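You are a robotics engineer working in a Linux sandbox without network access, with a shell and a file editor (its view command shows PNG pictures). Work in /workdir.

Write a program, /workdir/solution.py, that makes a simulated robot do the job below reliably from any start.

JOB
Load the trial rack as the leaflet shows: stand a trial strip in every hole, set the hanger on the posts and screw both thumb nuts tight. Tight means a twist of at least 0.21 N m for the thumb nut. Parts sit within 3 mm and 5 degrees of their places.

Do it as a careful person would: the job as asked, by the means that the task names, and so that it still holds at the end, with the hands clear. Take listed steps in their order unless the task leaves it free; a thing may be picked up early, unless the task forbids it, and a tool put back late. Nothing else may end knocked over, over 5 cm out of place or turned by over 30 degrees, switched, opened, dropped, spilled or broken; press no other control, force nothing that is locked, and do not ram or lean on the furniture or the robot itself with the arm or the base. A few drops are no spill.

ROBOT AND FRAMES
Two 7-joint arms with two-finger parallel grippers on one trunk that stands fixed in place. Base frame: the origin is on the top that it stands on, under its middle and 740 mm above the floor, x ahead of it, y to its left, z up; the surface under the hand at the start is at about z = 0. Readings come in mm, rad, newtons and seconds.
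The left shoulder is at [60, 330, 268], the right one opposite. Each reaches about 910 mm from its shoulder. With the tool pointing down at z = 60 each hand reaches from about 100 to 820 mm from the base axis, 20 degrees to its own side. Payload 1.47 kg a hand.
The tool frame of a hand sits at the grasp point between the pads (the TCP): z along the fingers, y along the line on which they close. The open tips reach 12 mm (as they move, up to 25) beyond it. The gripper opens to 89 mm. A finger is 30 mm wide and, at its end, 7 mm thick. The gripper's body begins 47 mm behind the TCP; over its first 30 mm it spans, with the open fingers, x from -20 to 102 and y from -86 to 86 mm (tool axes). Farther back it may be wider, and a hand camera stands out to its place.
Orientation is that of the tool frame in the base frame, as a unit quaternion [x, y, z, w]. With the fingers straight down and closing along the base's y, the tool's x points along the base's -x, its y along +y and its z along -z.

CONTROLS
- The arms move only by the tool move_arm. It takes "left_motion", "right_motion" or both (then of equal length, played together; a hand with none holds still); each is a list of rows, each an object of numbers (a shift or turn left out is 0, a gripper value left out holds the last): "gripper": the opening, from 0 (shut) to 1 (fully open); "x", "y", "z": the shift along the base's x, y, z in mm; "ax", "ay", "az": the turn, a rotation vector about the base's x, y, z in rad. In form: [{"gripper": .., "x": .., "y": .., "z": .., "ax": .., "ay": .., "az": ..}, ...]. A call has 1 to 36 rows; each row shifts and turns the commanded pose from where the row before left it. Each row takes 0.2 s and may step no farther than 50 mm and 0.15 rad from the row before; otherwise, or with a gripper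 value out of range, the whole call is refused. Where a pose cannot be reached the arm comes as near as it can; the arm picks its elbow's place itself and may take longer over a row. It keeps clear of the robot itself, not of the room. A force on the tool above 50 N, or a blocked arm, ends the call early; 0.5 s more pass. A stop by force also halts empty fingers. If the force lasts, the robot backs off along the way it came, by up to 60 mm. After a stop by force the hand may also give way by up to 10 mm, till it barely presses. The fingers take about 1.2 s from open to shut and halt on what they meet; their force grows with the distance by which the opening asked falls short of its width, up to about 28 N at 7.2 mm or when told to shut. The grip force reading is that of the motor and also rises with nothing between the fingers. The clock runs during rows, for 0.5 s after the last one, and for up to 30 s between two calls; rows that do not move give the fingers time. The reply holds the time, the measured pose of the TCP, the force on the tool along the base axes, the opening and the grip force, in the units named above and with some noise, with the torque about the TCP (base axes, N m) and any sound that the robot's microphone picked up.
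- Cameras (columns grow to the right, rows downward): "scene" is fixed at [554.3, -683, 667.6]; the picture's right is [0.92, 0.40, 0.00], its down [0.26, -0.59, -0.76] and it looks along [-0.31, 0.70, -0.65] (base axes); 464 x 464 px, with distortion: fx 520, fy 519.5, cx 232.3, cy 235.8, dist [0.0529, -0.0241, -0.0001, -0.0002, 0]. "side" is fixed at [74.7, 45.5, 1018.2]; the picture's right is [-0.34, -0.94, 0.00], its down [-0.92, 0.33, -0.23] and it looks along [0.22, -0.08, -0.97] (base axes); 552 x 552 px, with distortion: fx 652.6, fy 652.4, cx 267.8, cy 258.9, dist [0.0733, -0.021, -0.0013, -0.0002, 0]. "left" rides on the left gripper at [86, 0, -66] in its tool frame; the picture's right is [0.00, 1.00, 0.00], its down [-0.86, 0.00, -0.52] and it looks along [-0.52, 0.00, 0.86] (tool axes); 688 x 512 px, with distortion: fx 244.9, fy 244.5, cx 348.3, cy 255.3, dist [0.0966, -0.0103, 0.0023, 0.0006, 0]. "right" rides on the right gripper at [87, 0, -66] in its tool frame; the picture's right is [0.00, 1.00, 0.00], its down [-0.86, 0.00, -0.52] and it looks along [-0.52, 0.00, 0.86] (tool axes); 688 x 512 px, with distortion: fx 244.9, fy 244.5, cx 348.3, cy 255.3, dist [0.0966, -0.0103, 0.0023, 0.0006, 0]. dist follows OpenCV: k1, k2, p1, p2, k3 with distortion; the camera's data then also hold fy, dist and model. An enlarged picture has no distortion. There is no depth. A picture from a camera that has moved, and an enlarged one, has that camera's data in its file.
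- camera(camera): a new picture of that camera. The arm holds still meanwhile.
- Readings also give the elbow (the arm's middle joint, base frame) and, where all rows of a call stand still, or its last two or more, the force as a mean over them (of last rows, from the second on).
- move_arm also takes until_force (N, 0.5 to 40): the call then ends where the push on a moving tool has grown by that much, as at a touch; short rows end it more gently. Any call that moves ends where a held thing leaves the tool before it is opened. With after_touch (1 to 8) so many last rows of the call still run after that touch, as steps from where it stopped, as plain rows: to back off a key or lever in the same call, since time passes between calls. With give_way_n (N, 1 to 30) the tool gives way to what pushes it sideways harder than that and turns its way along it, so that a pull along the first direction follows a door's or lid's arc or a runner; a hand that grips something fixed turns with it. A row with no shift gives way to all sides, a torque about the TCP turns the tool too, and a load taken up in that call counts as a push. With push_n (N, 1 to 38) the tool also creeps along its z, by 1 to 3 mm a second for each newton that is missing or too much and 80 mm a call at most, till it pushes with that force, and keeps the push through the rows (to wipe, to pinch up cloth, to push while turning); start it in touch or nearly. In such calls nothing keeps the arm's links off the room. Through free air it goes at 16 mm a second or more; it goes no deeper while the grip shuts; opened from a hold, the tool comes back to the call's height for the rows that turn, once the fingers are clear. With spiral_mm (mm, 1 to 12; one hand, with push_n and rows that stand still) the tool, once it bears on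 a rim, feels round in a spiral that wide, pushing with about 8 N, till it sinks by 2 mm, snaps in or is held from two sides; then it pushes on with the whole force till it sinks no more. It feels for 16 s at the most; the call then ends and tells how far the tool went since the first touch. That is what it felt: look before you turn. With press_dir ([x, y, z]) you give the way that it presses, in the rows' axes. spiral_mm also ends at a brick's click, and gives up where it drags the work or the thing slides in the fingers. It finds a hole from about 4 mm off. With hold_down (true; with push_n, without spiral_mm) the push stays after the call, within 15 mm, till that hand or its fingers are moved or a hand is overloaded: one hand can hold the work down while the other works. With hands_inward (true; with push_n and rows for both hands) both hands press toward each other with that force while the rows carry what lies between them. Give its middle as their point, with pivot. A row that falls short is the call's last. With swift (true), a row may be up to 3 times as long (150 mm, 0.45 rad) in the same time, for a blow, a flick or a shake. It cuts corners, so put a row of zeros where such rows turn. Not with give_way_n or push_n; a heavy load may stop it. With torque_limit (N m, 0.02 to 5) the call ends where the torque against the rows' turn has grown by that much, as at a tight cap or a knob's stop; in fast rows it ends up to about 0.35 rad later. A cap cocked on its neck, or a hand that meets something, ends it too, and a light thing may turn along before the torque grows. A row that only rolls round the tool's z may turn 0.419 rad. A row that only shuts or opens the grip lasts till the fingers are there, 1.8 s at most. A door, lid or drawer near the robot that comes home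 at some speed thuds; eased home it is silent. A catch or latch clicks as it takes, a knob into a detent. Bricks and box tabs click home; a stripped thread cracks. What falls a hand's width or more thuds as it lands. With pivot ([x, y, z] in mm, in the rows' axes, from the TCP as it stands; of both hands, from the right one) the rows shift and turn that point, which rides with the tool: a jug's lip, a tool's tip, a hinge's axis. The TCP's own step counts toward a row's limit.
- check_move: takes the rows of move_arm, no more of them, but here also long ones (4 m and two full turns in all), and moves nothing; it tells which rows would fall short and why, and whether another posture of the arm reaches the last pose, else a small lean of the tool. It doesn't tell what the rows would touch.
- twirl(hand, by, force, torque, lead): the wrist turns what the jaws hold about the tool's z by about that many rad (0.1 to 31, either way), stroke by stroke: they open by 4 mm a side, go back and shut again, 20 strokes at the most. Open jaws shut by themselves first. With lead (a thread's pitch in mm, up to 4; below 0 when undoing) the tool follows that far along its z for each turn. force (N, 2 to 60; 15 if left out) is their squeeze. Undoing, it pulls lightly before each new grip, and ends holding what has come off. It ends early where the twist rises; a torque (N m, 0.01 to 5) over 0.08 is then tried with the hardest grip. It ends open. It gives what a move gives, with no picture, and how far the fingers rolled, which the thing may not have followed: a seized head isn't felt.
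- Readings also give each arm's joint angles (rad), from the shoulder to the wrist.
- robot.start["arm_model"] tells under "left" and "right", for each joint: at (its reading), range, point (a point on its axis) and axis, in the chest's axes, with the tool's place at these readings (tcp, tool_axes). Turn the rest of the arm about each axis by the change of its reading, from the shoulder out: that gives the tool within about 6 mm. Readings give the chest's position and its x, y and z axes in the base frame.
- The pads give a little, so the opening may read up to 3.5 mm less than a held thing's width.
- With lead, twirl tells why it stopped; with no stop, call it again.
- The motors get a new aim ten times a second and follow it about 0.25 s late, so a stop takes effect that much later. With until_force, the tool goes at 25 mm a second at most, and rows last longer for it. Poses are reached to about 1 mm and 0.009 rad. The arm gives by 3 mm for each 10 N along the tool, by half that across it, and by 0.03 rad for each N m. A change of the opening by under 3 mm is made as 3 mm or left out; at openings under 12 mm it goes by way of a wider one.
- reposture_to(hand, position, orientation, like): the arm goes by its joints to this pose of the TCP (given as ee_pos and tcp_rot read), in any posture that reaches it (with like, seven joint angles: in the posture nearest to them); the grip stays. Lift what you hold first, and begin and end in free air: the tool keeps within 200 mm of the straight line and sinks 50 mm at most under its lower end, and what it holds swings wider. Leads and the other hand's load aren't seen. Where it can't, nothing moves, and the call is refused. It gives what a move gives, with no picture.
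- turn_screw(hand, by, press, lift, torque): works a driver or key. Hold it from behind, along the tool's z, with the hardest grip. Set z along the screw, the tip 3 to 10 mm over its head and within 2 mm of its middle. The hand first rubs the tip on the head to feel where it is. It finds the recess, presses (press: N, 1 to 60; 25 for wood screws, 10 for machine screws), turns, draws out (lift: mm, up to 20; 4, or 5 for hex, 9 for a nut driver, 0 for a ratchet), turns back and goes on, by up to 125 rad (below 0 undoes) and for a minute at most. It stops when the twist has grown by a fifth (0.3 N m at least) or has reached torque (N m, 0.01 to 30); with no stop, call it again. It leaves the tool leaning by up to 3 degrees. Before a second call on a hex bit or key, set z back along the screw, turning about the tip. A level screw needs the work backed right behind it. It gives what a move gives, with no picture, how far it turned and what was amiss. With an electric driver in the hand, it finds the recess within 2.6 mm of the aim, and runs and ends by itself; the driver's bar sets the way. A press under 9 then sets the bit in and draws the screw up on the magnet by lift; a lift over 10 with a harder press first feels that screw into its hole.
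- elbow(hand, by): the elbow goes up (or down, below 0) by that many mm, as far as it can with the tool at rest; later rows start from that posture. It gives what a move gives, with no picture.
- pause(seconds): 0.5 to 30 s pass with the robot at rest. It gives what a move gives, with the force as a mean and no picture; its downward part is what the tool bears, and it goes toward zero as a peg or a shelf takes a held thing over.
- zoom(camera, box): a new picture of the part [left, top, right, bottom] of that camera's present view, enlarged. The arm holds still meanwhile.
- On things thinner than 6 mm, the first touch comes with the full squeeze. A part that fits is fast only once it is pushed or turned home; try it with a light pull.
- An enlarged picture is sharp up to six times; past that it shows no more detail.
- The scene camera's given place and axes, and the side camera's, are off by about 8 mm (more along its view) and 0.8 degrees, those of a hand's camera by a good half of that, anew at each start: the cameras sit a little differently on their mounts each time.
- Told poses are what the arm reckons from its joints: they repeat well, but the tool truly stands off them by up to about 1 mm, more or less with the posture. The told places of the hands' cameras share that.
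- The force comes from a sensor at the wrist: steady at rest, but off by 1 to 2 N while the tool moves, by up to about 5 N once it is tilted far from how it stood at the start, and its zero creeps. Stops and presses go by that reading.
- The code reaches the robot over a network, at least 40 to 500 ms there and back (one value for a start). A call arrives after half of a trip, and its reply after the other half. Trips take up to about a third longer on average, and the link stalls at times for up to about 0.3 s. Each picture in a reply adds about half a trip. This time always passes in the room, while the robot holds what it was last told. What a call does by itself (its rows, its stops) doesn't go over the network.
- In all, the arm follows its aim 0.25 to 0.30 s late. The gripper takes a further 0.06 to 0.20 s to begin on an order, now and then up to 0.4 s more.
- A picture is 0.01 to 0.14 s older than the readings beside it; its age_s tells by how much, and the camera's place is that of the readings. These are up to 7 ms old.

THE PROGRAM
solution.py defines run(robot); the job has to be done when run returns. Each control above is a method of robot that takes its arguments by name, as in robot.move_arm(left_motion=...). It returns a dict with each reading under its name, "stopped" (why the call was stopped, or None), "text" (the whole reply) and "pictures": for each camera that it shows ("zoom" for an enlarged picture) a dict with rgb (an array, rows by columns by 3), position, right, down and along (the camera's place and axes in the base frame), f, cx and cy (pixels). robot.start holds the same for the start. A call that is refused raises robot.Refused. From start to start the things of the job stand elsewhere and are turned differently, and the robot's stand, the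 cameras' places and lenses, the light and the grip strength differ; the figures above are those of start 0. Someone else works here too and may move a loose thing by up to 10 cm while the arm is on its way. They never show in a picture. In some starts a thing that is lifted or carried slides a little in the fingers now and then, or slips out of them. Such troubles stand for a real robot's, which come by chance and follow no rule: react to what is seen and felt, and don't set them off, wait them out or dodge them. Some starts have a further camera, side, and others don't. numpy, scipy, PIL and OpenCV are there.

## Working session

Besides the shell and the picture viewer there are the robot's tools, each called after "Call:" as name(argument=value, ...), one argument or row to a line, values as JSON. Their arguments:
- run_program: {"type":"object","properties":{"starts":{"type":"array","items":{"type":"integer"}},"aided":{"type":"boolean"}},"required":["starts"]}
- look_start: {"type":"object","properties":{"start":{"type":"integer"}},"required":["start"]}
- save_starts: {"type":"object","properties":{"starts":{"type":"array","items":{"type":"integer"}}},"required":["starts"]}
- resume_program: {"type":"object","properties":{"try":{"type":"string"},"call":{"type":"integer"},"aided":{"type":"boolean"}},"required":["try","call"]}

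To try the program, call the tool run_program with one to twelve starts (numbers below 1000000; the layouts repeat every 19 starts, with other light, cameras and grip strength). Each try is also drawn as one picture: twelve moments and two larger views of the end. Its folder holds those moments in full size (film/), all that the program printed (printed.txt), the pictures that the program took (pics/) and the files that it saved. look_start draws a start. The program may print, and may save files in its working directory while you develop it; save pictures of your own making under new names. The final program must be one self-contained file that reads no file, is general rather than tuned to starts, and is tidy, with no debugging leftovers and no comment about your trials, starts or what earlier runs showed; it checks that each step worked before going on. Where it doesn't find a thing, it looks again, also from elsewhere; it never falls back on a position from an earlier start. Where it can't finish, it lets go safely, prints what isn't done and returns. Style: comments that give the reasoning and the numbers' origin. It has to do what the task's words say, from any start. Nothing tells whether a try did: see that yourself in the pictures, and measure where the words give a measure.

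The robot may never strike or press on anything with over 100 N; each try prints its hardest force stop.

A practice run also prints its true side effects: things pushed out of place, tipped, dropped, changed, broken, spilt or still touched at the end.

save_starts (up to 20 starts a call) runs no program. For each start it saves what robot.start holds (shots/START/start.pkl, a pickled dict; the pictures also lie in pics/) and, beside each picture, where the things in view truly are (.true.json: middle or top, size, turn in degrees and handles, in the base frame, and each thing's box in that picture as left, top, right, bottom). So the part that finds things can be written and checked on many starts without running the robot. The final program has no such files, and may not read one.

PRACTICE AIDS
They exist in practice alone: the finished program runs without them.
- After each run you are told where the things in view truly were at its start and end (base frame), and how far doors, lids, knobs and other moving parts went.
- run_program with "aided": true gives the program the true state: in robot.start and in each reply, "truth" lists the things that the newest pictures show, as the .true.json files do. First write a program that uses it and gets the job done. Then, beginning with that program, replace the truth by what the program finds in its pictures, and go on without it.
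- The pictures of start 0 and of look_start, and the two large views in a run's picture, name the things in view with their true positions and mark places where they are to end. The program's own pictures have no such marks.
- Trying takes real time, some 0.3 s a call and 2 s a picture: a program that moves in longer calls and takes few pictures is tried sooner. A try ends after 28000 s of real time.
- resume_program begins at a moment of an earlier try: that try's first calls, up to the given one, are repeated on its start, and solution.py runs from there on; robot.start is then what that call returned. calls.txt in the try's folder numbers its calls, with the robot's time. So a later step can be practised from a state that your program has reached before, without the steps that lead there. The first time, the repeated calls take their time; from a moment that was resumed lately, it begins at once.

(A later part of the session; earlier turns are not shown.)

```bash
cd /workdir/src && sed -n 1,420p job.py
```

```text
def leaning(at, facing, slant, way=0):
    """A tool pose that leans by `slant` toward the heading `way`, counted from the camera's side."""
    return tool_pose(at, facing, slant * about_z(facing + way).apply([0, 1, 0])[:2])


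def backed(pose, distance):
    """The tool pose drawn back along the fingers."""
    return pose * Pose([0, 0, -distance])


def overhead(pose, z):
    """The tool pose drawn back to that height, with its lean eased to 25 degrees."""
    facing, lean = facing_and_lean(pose)
    steep = tool_pose(pose.at, facing, lean * 25 / max(25, np.linalg.norm(lean)))
    return backed(steep, (pose.at[2] - z) / steep.axes[2, 2])


def angle(a, b):
    return np.degrees(np.arccos(np.clip(np.dot(a, b), -1, 1)))


# The ways to grip each part, as (cost, tool pose). A degree of lean costs about 1.
def strip_grips(strip):
    """Across its middle, with the fingertips 5 mm below it."""
    for turn, (slant, way) in product((0, 180), [(0, 0), *product(range(10, 31, 5), (0, 90, 180, 270))]):
        yield slant, backed(leaning(strip.at, strip.yaw + turn, slant, way), 18)


def hanger_grips(hanger):
    """By the square collar under the hook."""
    for turn, slant in product((90, 270), range(-30, 31, 5)):
        yield abs(slant), backed(leaning(hanger(68 * UP), hanger.yaw + turn, slant), 17)


def nut_grips(nut):
    """Across the wheel, as nearly along its axis as can be. The more the hand leans, the nearer
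    the nut is to the fingers' lower corner, which keeps that corner off the table. Beside a wall
    the fingers, which are wider than the nut, can shift away from it."""
    axis = nut.axes[2]
    for facing in heading(axis) + np.arange(0, 360, 15):
        ahead, across, _ = about_z(facing).as_matrix().T
        for slant, shift in product(NUT_SLANTS, (0, 8, -8)):
            if abs(across @ axis) < 0.1 and (abs(slant) <= 20 or not shift):
                pose = leaning(nut.at + shift * ahead, facing, slant)
                cost = angle(axis, -pose.axes[2]) + abs(shift) + 20 * (not fits_post(pose.axes @ axis))
                yield cost, pose * Pose([-slant / 5, 0, -20 - abs(slant) / 20])


def fits_post(axis):
    """Whether a nut with that axis in the tool frame can go straight onto a post. There the hand
    can lean 25 degrees toward its camera, but only 10 the other way, toward the hook."""
    return axis[2] < 0 and -0.45 < axis[0] < 0.2


NUT_SLANTS = (-40, -30, -20, -10, 0, 10, 15, 20, 25, 30, 40)  # beyond 45 the camera meets the table
NUT_ATTITUDES = [Rot.identity(), FINGERS_DOWN,
                 *Rot.from_euler("yz", list(product((35, 90, 145), range(0, 360, 60))), degrees=True)]

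# height: of the part's frame where it is expected to lie. size: the radius that a picture of it
# needs. hover: the last look is from so far above the grip. opening: before the grip.
# widths: the openings that show a good grip.
Pick = namedtuple("Pick", "grips height size hover opening widths")
PICKS = {STRIP: Pick(strip_grips, 10, 65, 55, 15, (3.3, 6.5)),
         HANGER: Pick(hanger_grips, 3, 125, 85, 40, (14, 18)),
         NUT: Pick(nut_grips, 9, 35, 55, 40, (24, 30))}

# Rounds of TCP places (x, y, z) and facings for the left hand; mirrored for the right.
LOOKOUTS = [[(290, 420, 330, 90), (290, 170, 330, 90)],
            [(500, 330, 330, 90), (470, 110, 330, 90), (190, 110, 330, 90)],
            [(290, 420, 290, 0), (290, 230, 290, 0), (290, 60, 290, 0)]]


def viewpoints(target, cameras):
    """(cost, tool pose) for looking at the target from each (cost, camera place). A camera looks
    toward its fingers, and 54 degrees to either side."""
    for (cost, camera), turn in product(cameras, (0, 45, -45)):
        yield cost + abs(turn) / 15, tool_pose(camera, heading(camera - target) + turn) * Pose([-86, 0, 66])


def same_part(a, b):
    """Strips lie about 34 mm apart in their trays."""
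    return np.all(np.abs(a.local(b.at)[:2]) < [25, 14])


class Worker:
    """Gets about, finds parts and picks them up. One arm works while the other is parked."""

    def __init__(self, robot):
        self.robot = robot
        readings = dict(robot.start)
        self.arms = [Arm(robot, name, readings) for name in ("left", "right")]
        self.room = Room()
        self.leads = {shape: [] for shape in PICKS}  # rough poses of parts, yet to be checked
        self.failed_grips = []
        self.source = None  # the tool's pose when it gripped the present part

    def other(self, arm):
        return self.arms[arm is self.arms[0]]

    def holder(self):
        return next((arm for arm in self.arms if arm.held), None)

    def nearest_arm(self, point):
        arm = min(self.arms, key=lambda arm: apart(arm.pose.at, point))
        self.park(self.other(arm))
        return arm

    # ---- getting about

    def route(self, arm, goal):
        """Out along the fingers, across and in."""
        if apart(arm.pose.at, goal.at) < 5:
            return [goal]
        safe = self.room.safe_height(arm, goal)
        return [overhead(pose, safe) for pose in (arm.pose, goal)
                if pose.at[2] < safe - 10 and pose.axes[2, 2] < -0.5] + [goal]

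    def travel(self, arm, goal, opening=None):
        arm.move(*self.route(arm, goal), opening=opening)
        arm.raise_elbow()

    def park(self, *arms):
        for arm in arms:
            home = tool_pose([290, arm.side * 420, 330], arm.side * 90)
            if np.linalg.norm(arm.pose.at - home.at) > 30:
                self.travel(arm, home)
                arm.straighten()

    def retire(self):
        """Parks what can be parked, the higher hand first."""
        for arm in sorted(self.arms, key=lambda arm: -arm.pose.at[2]):
            with suppress(Retry, self.robot.Refused):
                self.park(arm)

    def choose(self, options, target, opening, arms):
        """The best (arm, tool pose) of the (cost, tool pose) options, or None. Costs are added for
        a narrow gap, for rolling the hand, and for a wrist that is far from the shoulder or, under
        212 mm, too near it to keep the elbow up."""
        ranked = []
        for (cost, pose), arm in product(options, arms):
            facing, lean = facing_and_lean(pose)
            wrist = backed(pose, 250).at
            roll, radius = abs(wrap(facing - arm.bearing(pose.at))), apart(wrist, arm.shoulder)
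            if roll > 168 or not 155 < radius < 750:
                continue
            inward = tool_pose(pose.at, arm.bearing(wrist) + 180, lean)
            gap = self.room.gap(np.vstack([pose(hand_points(opening)), inward(WRIST)]), target)
            if gap > -5:  # the boxes are generous, and the hand goes down by feel
                cost += np.interp(gap, (-5, 0, 10, 25), (150, 60, 12, 0))
                cost += (roll + abs(wrap(facing - arm.side * 90))) / 60
                cost += np.interp(radius, (155, 205, 212, 750), (90, 45, 0, 36))
                ranked.append((cost, arm, pose))
        for _, arm, pose in sorted(ranked, key=lambda option: option[0])[:40]:
            self.park(self.other(arm))
            if arm.can_reach(*self.route(arm, pose), opening=opening):
                return arm, pose
        return None

    # ---- finding things

    def overviews(self, lookouts):
        """Yields the arm, a whole picture and the middle of the ground in it for each lookout."""
        for arm in self.arms:
            self.park(self.other(arm))
            for x, y, z, facing in lookouts:
                pose = tool_pose([x, arm.side * y, z], arm.side * facing)
                self.travel(arm, pose, FULL_OPENING)
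                yield arm, arm.look(), pose([-30, 0, z])

    def survey(self):
        """Finds the rack, calibrates both cameras on its holes and notes what else is in view."""
        self.park(*self.arms)
        overviews = []
        for lookouts in LOOKOUTS:
            overviews = list(self.overviews(lookouts))[::-1] + overviews
            self.room.rack = next((rack for _, view, middle in overviews for rack in
                                   RACK.spot(view, Pose(middle + PLATE_Z * UP), 250)), None)
            if self.room.rack:
                break
        else:
            raise GiveUp("the rack was not found")
        for arm in self.arms[::-1]:
            self.calibrate(arm)
        for arm, view, _ in overviews:
            view.pose = view.told * arm.mount
        self.room.measure_leaflet([view for _, view, _ in overviews])
        for shape in PICKS:
            self.note_leads(shape, overviews)

    def calibrate(self, arm):
        """Turning the hand shows the camera's offset; moving it about shows its slant."""
        self.park(self.other(arm))
        views, racks = [], []
        for facing, y, z in ((-90, 0, 190), (0, -70, 190), (0, 70, 190), (0, 0, 330),
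                             (90, 0, 330), (90, -20, 190)):
            above = self.room.rack([0, arm.side * y, z - PLATE_Z])
            self.travel(arm, tool_pose(above, arm.side * facing), FULL_OPENING)
            view = arm.look(self.room.rack.at, 100)
            for rough in RACK.spot(view, Pose(self.room.rack.at), 35)[:1]:
                rack, share = RACK.fit([view], rough, (5, 5, 8, 1, 1, 2))
                if share > RACK.least:
                    views.append(view)
                    racks.append(rack)
        if len(views) < 4:
            raise Retry("the rack's holes did not show clearly")
        arm.mount, arm.rack = calibrate(views, racks)
        self.room.rack = arm.rack

    def note_leads(self, shape, overviews):
        leads = self.leads[shape] = []
        for _, view, middle in overviews:
            for rough in shape.spot(view, Pose(middle + PICKS[shape].height * UP), 330):
                if self.room.is_loose(rough) and not any(same_part(lead, rough) for lead in leads):
                    leads.append(rough)
        if shape is STRIP:  # tray by tray, freeing the far end first
            leads.sort(key=lambda lead: (lead.at[1] > self.room.rack.at[1], -lead.at[0]))
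        else:
            leads.sort(key=lambda lead: apart(lead.at, self.room.rack.at))
        leads.sort(key=lambda lead: self.room.before_leaflet(lead.at) < 0)  # these may be print
        if shape is HANGER and leads:
            self.room.hanger = leads[0]

    def look_at(self, target, radius, cameras, arms):
        """A picture from the best of the (cost, camera place) options with a free line of sight,
        and the arm that took it; None if there is none."""
        cameras = [(cost, place) for cost, place in cameras
                   if self.room.gap(np.linspace(target, place, 30)[2:], target) > 12]
        choice = self.choose(viewpoints(target, cameras), target, FULL_OPENING, arms)
        if not choice:
            return None
        arm, pose = choice
        self.travel(arm, pose, FULL_OPENING)
        return arm, arm.look(target, radius)

    def inspect(self, shape, lead):
        """The exact pose of the part nearest to the lead, or None. Glare can spoil a picture, so
        up to three places are tried, well apart and higher than the leaflet. It takes two of them
        to tell which way up a nut lies."""
        pick, arms, views = PICKS[shape], self.arms, []
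        needed, attitudes, tilt = (2, NUT_ATTITUDES, 40) if shape is NUT else (1, [Rot.identity()], 0)
        cameras = [(radius / 10, lead.at_height(400).at + offset)
                   for radius in (85, 170, 255) for offset in ring(radius, 12)]
        while len(views) < 3 and (taken := self.look_at(lead.at, pick.size + 60, cameras, arms)):
            arm, view = taken
            arms, views = [arm], [view] + views
            cameras = [(cost, place) for cost, place in cameras if apart(place, view.pose.at) > 220]
            found = shape.spot(view, Pose(lead.at), 120) if len(views) >= needed else []
            for rough in sorted(found, key=lambda pose: apart(pose.at, lead.at)):
                part, share = best(shape.fit(views[:needed], Pose(rough.at, rough.rot * attitude),
                                             (10, 10, 10, tilt, tilt, 3)) for attitude in attitudes)
                # The part's picture on the leaflet would not fit near the table's height.
                if share > shape.least and abs(part.at[2] - 12) < 22 and self.room.is_loose(part):
                    return self.find_hook(arm, part) if shape is HANGER else levelled(part)
        return None

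    def find_hook(self, arm, hanger):
        """The hanger's pose with y toward the hook's open side. Seen along the plate, the
        black wire passes 10 mm beside the stem on one side, and on the other is the gap."""
        self.room.hanger = hanger
        cameras = [(abs(x) / 20, hanger([x, 0, 92 + 1.4 * abs(x)])) for x in (140, -140, 220, -220)]
        taken = self.look_at(hanger(92 * UP), 40, cameras, [arm])
        _, view = taken or self.look_at(hanger(92 * UP), 40, cameras, self.arms) or (None, None)
        if not view:
            return None
        probes = [[(0, side * y, z) for y, z in ((8, 90), (10, 92), (11, 93))] for side in (1, -1)]
        gap, wire = view.sample(dark, hanger(probes)).mean(axis=1)
        return hanger * Pose([0, 0, 0], about_z(180 if gap > wire else 0))

    def parts(self, shape):
        """Yields the parts found at the leads, with new leads from ever more lookouts. A part
        stays the first lead while it is worked on, since after a slip it tends to lie near there."""
        for lookouts in [()] + LOOKOUTS:
            if lookouts:
                self.note_leads(shape, self.overviews(lookouts))
            while leads := self.leads[shape]:
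                if part := self.inspect(shape, leads.pop(0)):
                    leads[:] = [part] + [lead for lead in leads if not same_part(part, lead)]
                    yield part
                    leads.pop(0)

    # ---- picking up

    def choose_grip(self, shape, part):
        """Grips like those that failed here cost more, and so do a nut's close to a tray's rail."""
        pick, options = PICKS[shape], []
        for cost, pose in pick.grips(part):
            for old in self.failed_grips:
                if apart(pose.at, old.at) < 20:
                    x, y, z = np.sum(pose.axes * old.axes, axis=1)
                    cost += 20 * (max(x, 0) ** 16 + y ** 16 + z ** 16)
            if shape is NUT:
                cost += np.interp(self.room.rail_gap(pose(hand_points(pick.opening))), (0, 10), (30, 0))
            options.append((cost, pose))
        return self.choose(options, part.at, pick.opening, self.arms)

    def pick_up(self, shape):
        """Finds such a part and grips it, unless one is in hand; returns the arm."""
        if self.holder():
            return self.holder()
        for part in self.parts(shape):
            if choice := self.choose_grip(shape, part):
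                break
        else:
            raise GiveUp(f"no {shape.name} was found that could be picked up")
        pick, (arm, goal) = PICKS[shape], choice
        grip = part.inverse() * goal
        self.travel(arm, overhead(goal, self.room.safe_height(arm, goal)), pick.opening)
        self.reach_in(arm, goal, pick.hover)
        part, share = shape.fit([arm.look(part.at, pick.size)], part, (3, 3, 3, 0, 0, 2 * (shape is not NUT)))
        if share < shape.least:
            self.failed_grips.append(goal)
            raise Retry(f"the {shape.name} is not where it was seen")
        # A tray's rails are 46 mm apart and a finger is 30 wide, so it lands on one when the
        # strip lies off centre. Where no shift helps, the fingertips are on the table.
        for shift in (0, 5, -5, 0) if shape is STRIP else (0,):
            goal = part * Pose([shift, 0, 0]) * grip
            arm.move(backed(goal, pick.hover - 5))
            if self.reach_in(arm, goal, 0) < 3:
                break
        if not pick.widths[0] < arm.grip(0) < pick.widths[1]:
            arm.grip(pick.opening)
            self.failed_grips.append(goal)
            raise Retry(f"the {shape.name} was not gripped squarely")
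        # The pads centre the part and square it up.
        arm.held = Pose(arm.pose.local(part.at) * [1, 0, 1], grip.rot.inv())
        arm.shape, self.source = shape, goal
        if shape is STRIP and part.at[2] > 10:
            self.room.rails.append(part)
        return arm

    def reach_in(self, arm, goal, hover):
        """Goes gently to a grip, or to above it; returns by how much the hand fell short."""
        short = arm.feel(backed(goal, hover))
        if short > 8:
            self.failed_grips.append(goal)
            raise Retry("the hand met something on its way down")
        return short

    def set_down(self, arm, pose):
        """Lowers the held part at that tool pose until it touches, and lets go."""
        self.park(self.other(arm))
        self.travel(arm, overhead(pose, self.room.safe_height(arm, pose)))
        self.reach_in(arm, pose.moved(20 * UP), 0)
        arm.sink(pose.at[2] - 12, 2)
        arm.grip(arm.read("opening") + 12)
        self.park(arm)

    def put_back(self):
        """Lets go of the part in hand, if any, where it was picked up."""
        if arm := self.holder():
            pose = self.source
            if arm.shape is HANGING:
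                pose = tool_pose(pose.at + 65 * UP, arm.bearing(pose.at))
            self.set_down(arm, pose)

    def turn_over(self, arm):
        """Sets a nut that had fallen over down in front of the rack, as nearly upright as the hand
        can. Leaning one way to grip and the other to let go turns it by 80 degrees: from its back
        to its side, or from there to where it rights itself."""
        spots = self.room.rack(np.array([(x, y, 14 - PLATE_Z) for x in (-130, -170) for y in (0, 70, -70)]))
        spots = [spot for spot in spots if all(apart(spot, lead.at) > 70 for lead in self.leads[NUT][1:])]
        poses = [leaning(spot, facing, slant) * Pose(-arm.held.at)
                 for spot, facing, slant in product(spots, range(0, 360, 20), NUT_SLANTS)]
        options = [(3 * angle((pose * arm.held).axes[2], UP), pose) for pose in poses]
        choice = self.choose(options, self.room.rack([-130, 0, 0]), PICKS[NUT].opening, [arm])
        if not choice:
            raise Retry("there was no room to turn the nut over")
        self.leads[NUT][0] = Pose(choice[1](arm.held.at))
        self.set_down(*choice)


def levelled(part):
    """A part that seems tilted by under 10 degrees lies flat, on one face or the other."""
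    axis = part.axes[2] * np.sign(part.axes[2, 2])
    return Pose(part.at, Rot.from_rotvec(np.cross(axis, UP)) * part.rot) if angle(axis, UP) < 10 else part


def hanging(end, tilt):
    """Tool-frame pose of a strip that hangs with its end there, tilted toward the camera."""
    straight = Rot.from_matrix([[0, 0, 1], [0, -1, 0], [1, 0, 0]])
    return Pose(end, Rot.from_euler("y", tilt, degrees=True) * straight) * Pose([-81, 0, 0])


def hanger_place(rack, z):
    """The hanger over the posts, its underside at that height and its hook open to the
    side of the seven strips."""
    return rack * Pose([0, 0, z + HANGER.thickness - PLATE_Z], about_z(90))


def stud_top(rack, end):
    return rack([0, end * POST_Y, STUD_Z - PLATE_Z])


def free_arc(arm, end):
    """The longest clockwise run of facings over the post at that end in which the camera stays
    50 degrees from the hook, and the wrist 20 degrees from its stop."""
    outward = arm.bearing(stud_top(arm.rack, end))
    hook = wrap(arm.rack.yaw - end * 90 - outward)
    return max(outward + np.array([(155, hook + 50), (hook - 50, -155)]),
               key=lambda arc: arc[0] - arc[1])


class Job(Worker):
    """The steps of the leaflet, each with a check that it is done."""

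    def __init__(self, robot):
        super().__init__(robot)
        self.twists = {1: 0.0, -1: 0.0}  # the most that the nut at each end has borne

    def seat(self, arm, sight, depth, enough):
        """Lowers the held part into or onto its place, by `depth` or `enough` at least.

        `sight` takes how much higher than expected the last touch came, looks, and returns the
        tool pose that puts the part just at the mouth, and the part's leading point in the tool.
        After a miss the hand lifts off and tries a little to the side."""
        early = 0.0
        offsets = np.vstack([np.zeros((2, 3)), ring(0.8, 6), ring(1.6, 10)])
        for number, offset in enumerate(offsets):
```

```bash
cd /workdir/src && sed -n 421,900p job.py; cat dev.py inj.py t9.py; cat ../L.sh
```

```text
            if number % 4 == 0 or abs(early) > 0.8:
                mouth, point = sight(early)
            level = mouth.at[2]
            arm.move(mouth.moved(offset).at_height(arm.pose.at[2]))
            if not arm.sink(level + 7, 5):
                arm.settle(point, mouth(point) + offset)
                if not arm.sink(level - 4, 1):
                    arm.sink(level - depth - 2, 2)
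            sunk = level - arm.pose.at[2]
            if sunk > enough:
                return
            early = -sunk if sunk < 4 else 0.0
            arm.move(arm.pose.at_height(level + early + 12))
        raise Retry(f"the {arm.shape.name} did not go into place")

    def hand_over(self, giver):
        """A strip lies flat and has to stand, so one hand turns it upright and the other takes
        its top end from above. Returns the arm that then holds it."""
        taker, side = self.other(giver), giver.side
        ahead = np.sign(giver.held.axes[0, 0])  # the end at the camera's side goes down
        lying = Pose([330, side * 190, 250], about_z(side * ahead * 90))
        standing = Pose(lying.at, Rot.from_euler("x", -side * 90, degrees=True) * lying.rot)
        self.park(taker)
        giver.move(*self.route(giver, lying * giver.held.inverse()), standing * giver.held.inverse())
        top = giver.pose(giver.held([-ahead * 45, 0, -1]))
        pose = tool_pose(top + taker.rack.at - giver.rack.at + (TIP - 18) * UP, -side * 90)
        self.travel(taker, backed(pose, 45), 22)
        short = taker.feel(pose)
        low, high = PICKS[STRIP].widths
        if not low < taker.grip(0) < high:
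            taker.grip(22)
            taker.move(backed(pose, 45))
            raise Retry("the second hand missed the strip")
        taker.held, taker.shape = hanging([1, 0, TIP + 72 + short], 0), HANGING
        giver.grip(PICKS[STRIP].opening)
        taker.move(pose.moved([0, -side * 100, 0]))
        return taker

    def stand_strip(self, hole):
        arm = self.pick_up(STRIP)
        if arm.shape is STRIP:
            arm = self.hand_over(arm)
        self.park(self.other(arm))
        facing = arm.rack.yaw + arm.side * 90

        def sight(early):
            # Over the rack's centre line the strip's end shows against bare plate.
            camera = (arm.camera_in_tool * arm.mount).at
            backdrop = arm.rack([0, arm.side * np.clip(arm.side * hole[1] - 32, -45, 26), 0])
            end = arm.held([81, 0, 0])
            self.travel(arm, tool_pose(backdrop, facing) * Pose(-end - 0.38 * (end - camera)))
            view = arm.look(arm.pose(end + [15, 0, 0]), 50)
            arm.refind_rack(view)
            seen, share = HANGING.fit([view], arm.pose * arm.held, (2, 2, 0, 0, 0, 0))
            if share < 0.75:
                raise Retry("the strip's end did not show clearly")
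            # The picture gives the line of sight to the end, and the length its place on it.
            ray = arm.pose.local(seen([81, 0, 0])) - camera
            end = camera + ray * (end[2] + early - camera[2]) / ray[2]
            tilt = np.degrees(np.arctan2(end[0] - 1, end[2] - TIP + 9))
            tilt -= np.clip(tilt, -1.5, 1.5)  # that much may be the handover's sideways error
            arm.held = hanging(end, tilt)
            end = arm.held([81, 0, -1])
            upright = Pose([0, 0, 0], Rot.from_euler("y", -tilt, degrees=True))
            return tool_pose(arm.rack(hole), facing) * upright * Pose(-end), end

        self.seat(arm, sight, STRIP_DEPTH, 38)
        self.leads[STRIP].pop(0)
        arm.grip(12.5)
        arm.move(arm.pose.at_height(200))

    def strip_stands(self, hole):
        """Above a filled hole the colour steps by 1.3 or more within a millimetre. The blurred
        image of a neighbour on the shiny plate makes 0.7 at most."""
        arm = self.nearest_arm(self.room.rack.at)
        self.travel(arm, tool_pose(arm.rack(hole + 140 * UP), arm.rack.yaw + arm.side * 90))
        view = arm.look(arm.rack(hole), 60)
        probes = hole + np.array([[(x, 0, z) for x in np.arange(-5, 5.1, 0.25)] for z in range(14, 30)])
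        rows = view.sample(colour, arm.rack(probes))
        return np.median(np.linalg.norm(rows[:, 4:] - rows[:, :-4], axis=2).max(axis=1)) > 1.0

    def set_hanger(self):
        arm = self.pick_up(HANGER)
        self.room.hanger = None

        def sight(_):
            self.travel(arm, hanger_place(arm.rack, STUD_Z + 25) * arm.held.inverse())
            view = arm.look(arm.pose(arm.held.at), 100)
            arm.refind_rack(view)
            arm.refind_held(view, (3, 3, 3, 1, 1, 2))
            return hanger_place(arm.rack, STUD_Z) * arm.held.inverse(), arm.held.at

        self.seat(arm, sight, STUD_Z - SHOULDER_Z, 15)
        self.leads[HANGER].pop(0)
        self.room.hanger = hanger_place(arm.rack, SHOULDER_Z)
        arm.grip(36)

    def hanger_sits(self):
        arm = self.nearest_arm(self.room.rack.at)
        place = hanger_place(arm.rack, SHOULDER_Z)
        facing = arm.rack.yaw + (0 if abs(arm.pose.yaw) < 90 else 180)
        self.travel(arm, tool_pose(place(180 * UP), facing) * Pose([50, 0, 0]))
        view = arm.look(place.at - 20 * UP, 100)
        seen, share = HANGER.fit([view], place, (2, 2, 3, 0, 2, 1))
        if share < 0.35 or np.linalg.norm(seen.at - place.at) > 4:
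            return False
        self.room.hanger = place
        return True

    def start_nut(self, end):
        arm = self.pick_up(NUT)
        if not fits_post(arm.held.axes[2]):
            self.turn_over(arm)
            raise Retry("the nut had to be set down for a better grip")
        facing = np.mean(free_arc(arm, end))

        def sight(_):
            # A little short of the stud, so that the same picture shows both.
            level = Pose([0, 0, 0], arm.held.rot.inv())
            rot = about_z(facing - level.yaw) * level.rot
            stud = Pose(stud_top(arm.rack, end), about_z(facing + 180))
            self.travel(arm, Pose(stud([12, 0, 22]), rot) * Pose(-arm.held([0, 0, -7])))
            view = arm.look(stud([6, 0, 18]), 50)
            arm.refind_held(view, (2, 2, 2, 0, 0, 0))
            seen, share = STUD.fit(view, stud, (2, 2, 0, 0, 0, 0))
            bore = arm.held([0, 0, -7])
            # The nut's rounded rim makes it look half a millimetre farther off than it is.
            return Pose((seen if share > 0.7 else stud)([0.45, -0.15, 0]), rot) * Pose(-bore), bore

        self.seat(arm, sight, 9, 6)
        self.leads[NUT].pop(0)
        arm.grip(37)

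    def find_nut(self, end):
        """The pose of the nut on the post at that end, or None. The arm from the other side
        looks, because it has the longer stroke for turning that nut."""
        arm = self.arms[end > 0]
        self.park(self.other(arm))
        stud = stud_top(arm.rack, end)
        self.travel(arm, tool_pose(stud + 80 * UP, np.mean(free_arc(arm, end))), 37)
        nut, share = NUT.fit([arm.look(stud, 35)], Pose(stud - 5 * UP), (2, 2, 3, 0, 0, 0))
        return nut if share > NUT.least and apart(nut.at, stud) < 4 else None

    def tighten(self, end):
        arm = self.arms[end > 0]
        nut = self.find_nut(end)
        if not nut:
            raise Retry("the nut did not show on its post")
        first, last = free_arc(arm, end)
        goal = tool_pose(nut.at, first).at_height(SHOULDER_Z + TIP + 7)
        arm.move(backed(goal, 35))
        if arm.feel(goal) > 3:
            raise Retry("the fingers did not go round the nut")
        arm.settle([0, 0, TIP], nut.at)
        for _ in range(int(10 * 360 / (first - last))):
            arm.grip(0)
            snug = arm.turn(last - first, 0.15, torque_limit=0.1)
            arm.grip(37)
            arm.turn((first - arm.pose.yaw + 20) % 360 - 20, 0.4)
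            if snug:
                break
        arm.rest()
        zero = arm.read("wrist_torque")[2]
        arm.grip(0)
        for step in range(30):
            arm.turn(-4, 0.03)
            twist = arm.read("wrist_torque")[2] - zero
            self.twists[end] = max(self.twists[end], twist)
            if twist > 0.33 or (step > 8 and twist < 0.08):
                break
        arm.grip(37)

    def nut_tight(self, end):
        if self.twists[end] < 0.27:
            return False
        nut = self.find_nut(end) or self.find_nut(end)
        if not nut or nut.at[2] > SHOULDER_Z + HANGER.thickness + 7 + 3:
            raise GiveUp("the nut is tight, but it was not seen down on the hanger")
        return True

    def attempt(self, step, done, *arguments):
        """Repeats the step until it is seen to be done. A part that fails twice is gripped anew."""
        for number in range(13):
            try:
                if number and not self.holder() and done(*arguments):
                    return
                if number % 2 == 0:
                    self.put_back()
                if number < 12:
                    step(*arguments)
            except (Retry, self.robot.Refused) as trouble:
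                print(f"Trying again: {trouble}.")
                self.retire()
        raise GiveUp("it failed again and again")


def run(robot):
    job = Job(robot)
    steps = [("finding the rack", job.survey, lambda: all(arm.rack for arm in job.arms))]
    steps += [(f"strip {number}", job.stand_strip, job.strip_stands, hole)
              for number, hole in enumerate(HOLES, 1)]
    steps += [("the hanger", job.set_hanger, job.hanger_sits)]
    for name, end in (("left", 1), ("right", -1)):
        steps += [(f"putting on the {name} nut", job.start_nut, job.find_nut, end),
                  (f"tightening the {name} nut", job.tighten, job.nut_tight, end)]
    try:
        while steps:
            job.attempt(*steps[0][1:])
            steps.pop(0)
        print("Done: the rack is loaded and both nuts are tight.")
    except GiveUp as reason:
        print(f"Stopped, because {reason}. Not done: {', '.join(step[0] for step in steps)}.")
    with suppress(Retry, robot.Refused):
        job.put_back()
    job.retire()


# ---------------- development wrapper
import pickle,sys,traceback,builtins,time
np.set_printoptions(precision=2,suppress=True,linewidth=250)
def log(*a):
    with open('log.txt','a') as f: builtins.print(*a,file=f)
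def print(*a): log('PRINT',*a); builtins.print('[%d]'%N[0],*a)
six=lambda p:np.r_[p.at,p.rot.as_rotvec(degrees=True)]
N=[0]; PICS=[]; TRUTH={}; JOB=[]
def where():
    f=sys._getframe(2); o=[]
    while f and f.f_code.co_name not in('run','attempt'): o.append(f.f_code.co_name); f=f.f_back
    return '<'.join(x for x in o if x not in('play','w'))
class Proxy:
    def __init__(s,r): s.r=r; s.start=r.start; s.Refused=r.Refused; s.seen=set(); s.last=r.start; s.note(r.start,True)
    def note(s,r,quiet=False):
        for t in r.get('truth',[]):
            k=(t['name'],tuple(t['centre']),t['yaw'],t['tilt'])
            if k not in s.seen and not quiet: log('      T',*k)
            s.seen.add(k)
    def __getattr__(s,k):
        def call(**kw):
            w=where()
            try: r=getattr(s.r,k)(**kw)
            except Exception as e: log('EXC',k,w,e); raise
            N[0]+=1
            h=kw['hand'] if 'hand' in kw else 'left' if 'left_motion' in kw or kw.get('camera')=='left' else 'right' if 'right_motion' in kw or 'camera' in kw else sys._getframe(1).f_locals['self'].name
            if k=='zoom':
                a=[a for a in JOB[0].arms if a.name==h][0]
                PICS.append(dict({q:v for q,v in r['pictures']['zoom'].items() if q!='rgb'},n=N[0],cam=h,tag=w,mount=six(a.mount),tool=six(a.pose),held=a.held and six(a.held),rack=a.rack and six(a.rack),truth=r.get('truth'))); log(N[0],'ZOOM',len(PICS)-1,h,w); s.note(r)
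            elif k=='check_move': log(N[0],'check',h,r['text'][:170].replace('\n',' ') if 'fall short' in r['text'] else 'ok')
            else:
                P=Pose(r[h+'_ee_pos'],Rot.from_quat(r[h+'_tcp_rot'])); f,l=facing_and_lean(P)
                ex=[x for x in r['text'].split('\n') if x and not x.startswith(('left','right','chest','clock','stopped','truth','head'))]
                log(N[0],'%.0f'%r['clock'],h[0].upper(),w,P.at,'%.1f'%f,l.round(1),'F',*r[h+'_ft_force'],'Tz',r[h+'_wrist_torque'][2],'op',r[h+'_opening'],'q','%.1f,%.1f,%.1f'%tuple(np.array(r[h+'_joint angles'])[[0,2,6]]),'el',*np.round(r[h+'_elbow']).astype(int),'STOP '+r['stopped'][:(70 if 'force on the tool changed' in r['stopped'] else 300)] if r['stopped'] else '',*ex)
            return r
        return call
_fit=Shape.fit
def fit(s,views,guess,*a,**k):
    p,q=_fit(s,views,guess,*a,**k)
    if 'best' not in where(): log('      fit',s.name,p.at,'yaw %.1f'%p.yaw,'d',six(guess.inverse()*p),'share %.2f'%q)
    return p,q
Shape.fit=fit
_best=best
def best(fits):
    F=sorted(fits,key=lambda f:-f[1]); p,q=F[0]; o=[f for f in F if angle(f[0].axes[2],p.axes[2])>20][:1]
    log('      best',p.at,'yaw %.1f tilt %.1f to %.0f share %.2f'%(p.yaw,angle(p.axes[2],UP),heading(p.axes[2]),q),*['next %.0f %.2f'%(angle(a.axes[2],UP),b) for a,b in o])
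    return p,q
_init=Job.__init__
def init(s,r): _init(s,r); JOB.append(s)
Job.__init__=init
_nl=Job.note_leads
def nl(s,shape,*a):
    r=_nl(s,shape,*a); log('      leads',shape.name,[l.at.round().astype(int).tolist() for l in s.leads[shape]],s.room.foot); return r
Job.note_leads=nl
_run=run
def run(robot):
    t0=time.time()
    try: (globals().get('test') or _run)(Proxy(robot))
    except Exception: print(traceback.format_exc()[-900:])
    finally: pickle.dump(PICS,open('log.pkl','wb')); builtins.print('real %.0f s'%(time.time()-t0))
DROPS={}; RNG=[None]
_play=Arm.play
def play(s,rows,**k):
    w=where()
    if s.held and DROPS.get(s.shape,0)>0 and len(rows)>8 and not k and ('sight' in w or 'hand_over' in w):
        DROPS[s.shape]-=1; n=int(RNG[0].integers(1,len(rows)-2))
        rows[n]['gripper']=(s.read('opening')+14)/FULL_OPENING; held,s.held=s.held,None
        _play(s,rows[:n+2]); _play(s,[{'gripper':0}]); r=s.robot.pause(seconds=3); s.held=held
        print('DROP',s.shape.name,n,'of',len(rows),s.pose.at.round()); s.check_hold()
    return _play(s,rows,**k)
Arm.play=play
def begin(robot):
    RNG[0]=np.random.default_rng(int(robot.start['pictures']['left']['rgb'].sum()))
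    job = Job(robot); job.attempt(job.survey, lambda: True); return job
def test(robot):
    job=begin(robot)
    job.room.rails=list(job.leads[STRIP])
    try:
        job.attempt(job.stand_strip, job.strip_stands, HOLES[0])
        job.attempt(job.set_hanger, job.hanger_sits)
        for end in (1,-1):
            DROPS[NUT]=1
            job.attempt(job.start_nut, job.find_nut, end)
    except GiveUp as e: print('GIVEUP',e)
    job.retire()
L(){ awk -v a=$2 -v b=$3 '$1 ~ /^[0-9]+$/{n=$1} n>=a&&n<=b' /workdir/runs/$1/log.txt | grep -v "rest<\|straighten\|raise_elbow\|<park\|check .* ok\| 60.0) " | sed 's/ q [-0-9.,]* el [-0-9 ]*/ /; s/Tz [-0-9.]* //; s/<pick_up<[a-z_]*//; s/STOP stopped in row \([0-9]*\) ([a-z ]*): the force on the tool changed.*/TOUCH/; s/  */ /g' | cut -c1-${4:-260}; }
```

```bash
cd /workdir/src && sed -i 's/STUD.fit(view, stud/STUD.fit([view], stud/' job.py && grep -n "\.fit(\|fit_lower(" vis.py shp.py arm.py room.py job.py && ./mk.sh "inj.py t9.py"
```

```text
vis.py:154:    def fit_lower(self, view, highest, doubt):
vis.py:156:        return best(self.fit([view], highest.moved(-sag * UP), doubt) for sag in (0, 3, 6, 9, 12))
arm.py:159:        rack, share = RACK.fit([view], self.rack, (1, 1, 0, 0, 0, 0.3))
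arm.py:166:        part, share = self.shape.fit_lower(view, self.pose * self.held, doubt)
job.py:202:                rack, share = RACK.fit([view], rough, (5, 5, 8, 1, 1, 2))
job.py:251:                part, share = best(shape.fit(views[:needed], Pose(rough.at, rough.rot * attitude),
job.py:311:        part, share = shape.fit([arm.look(part.at, pick.size)], part, (3, 3, 3, 0, 0, 2 * (shape is not NUT)))
job.py:474:            seen, share = HANGING.fit([view], arm.pose * arm.held, (2, 2, 0, 0, 0, 0))
job.py:524:        seen, share = HANGER.fit([view], place, (2, 2, 3, 0, 2, 1))
job.py:545:            seen, share = STUD.fit([view], stud, (2, 2, 0, 0, 0, 0))
job.py:561:        nut, share = NUT.fit([arm.look(stud, 35)], Pose(stud - 5 * UP), (2, 2, 3, 0, 0, 0))
```

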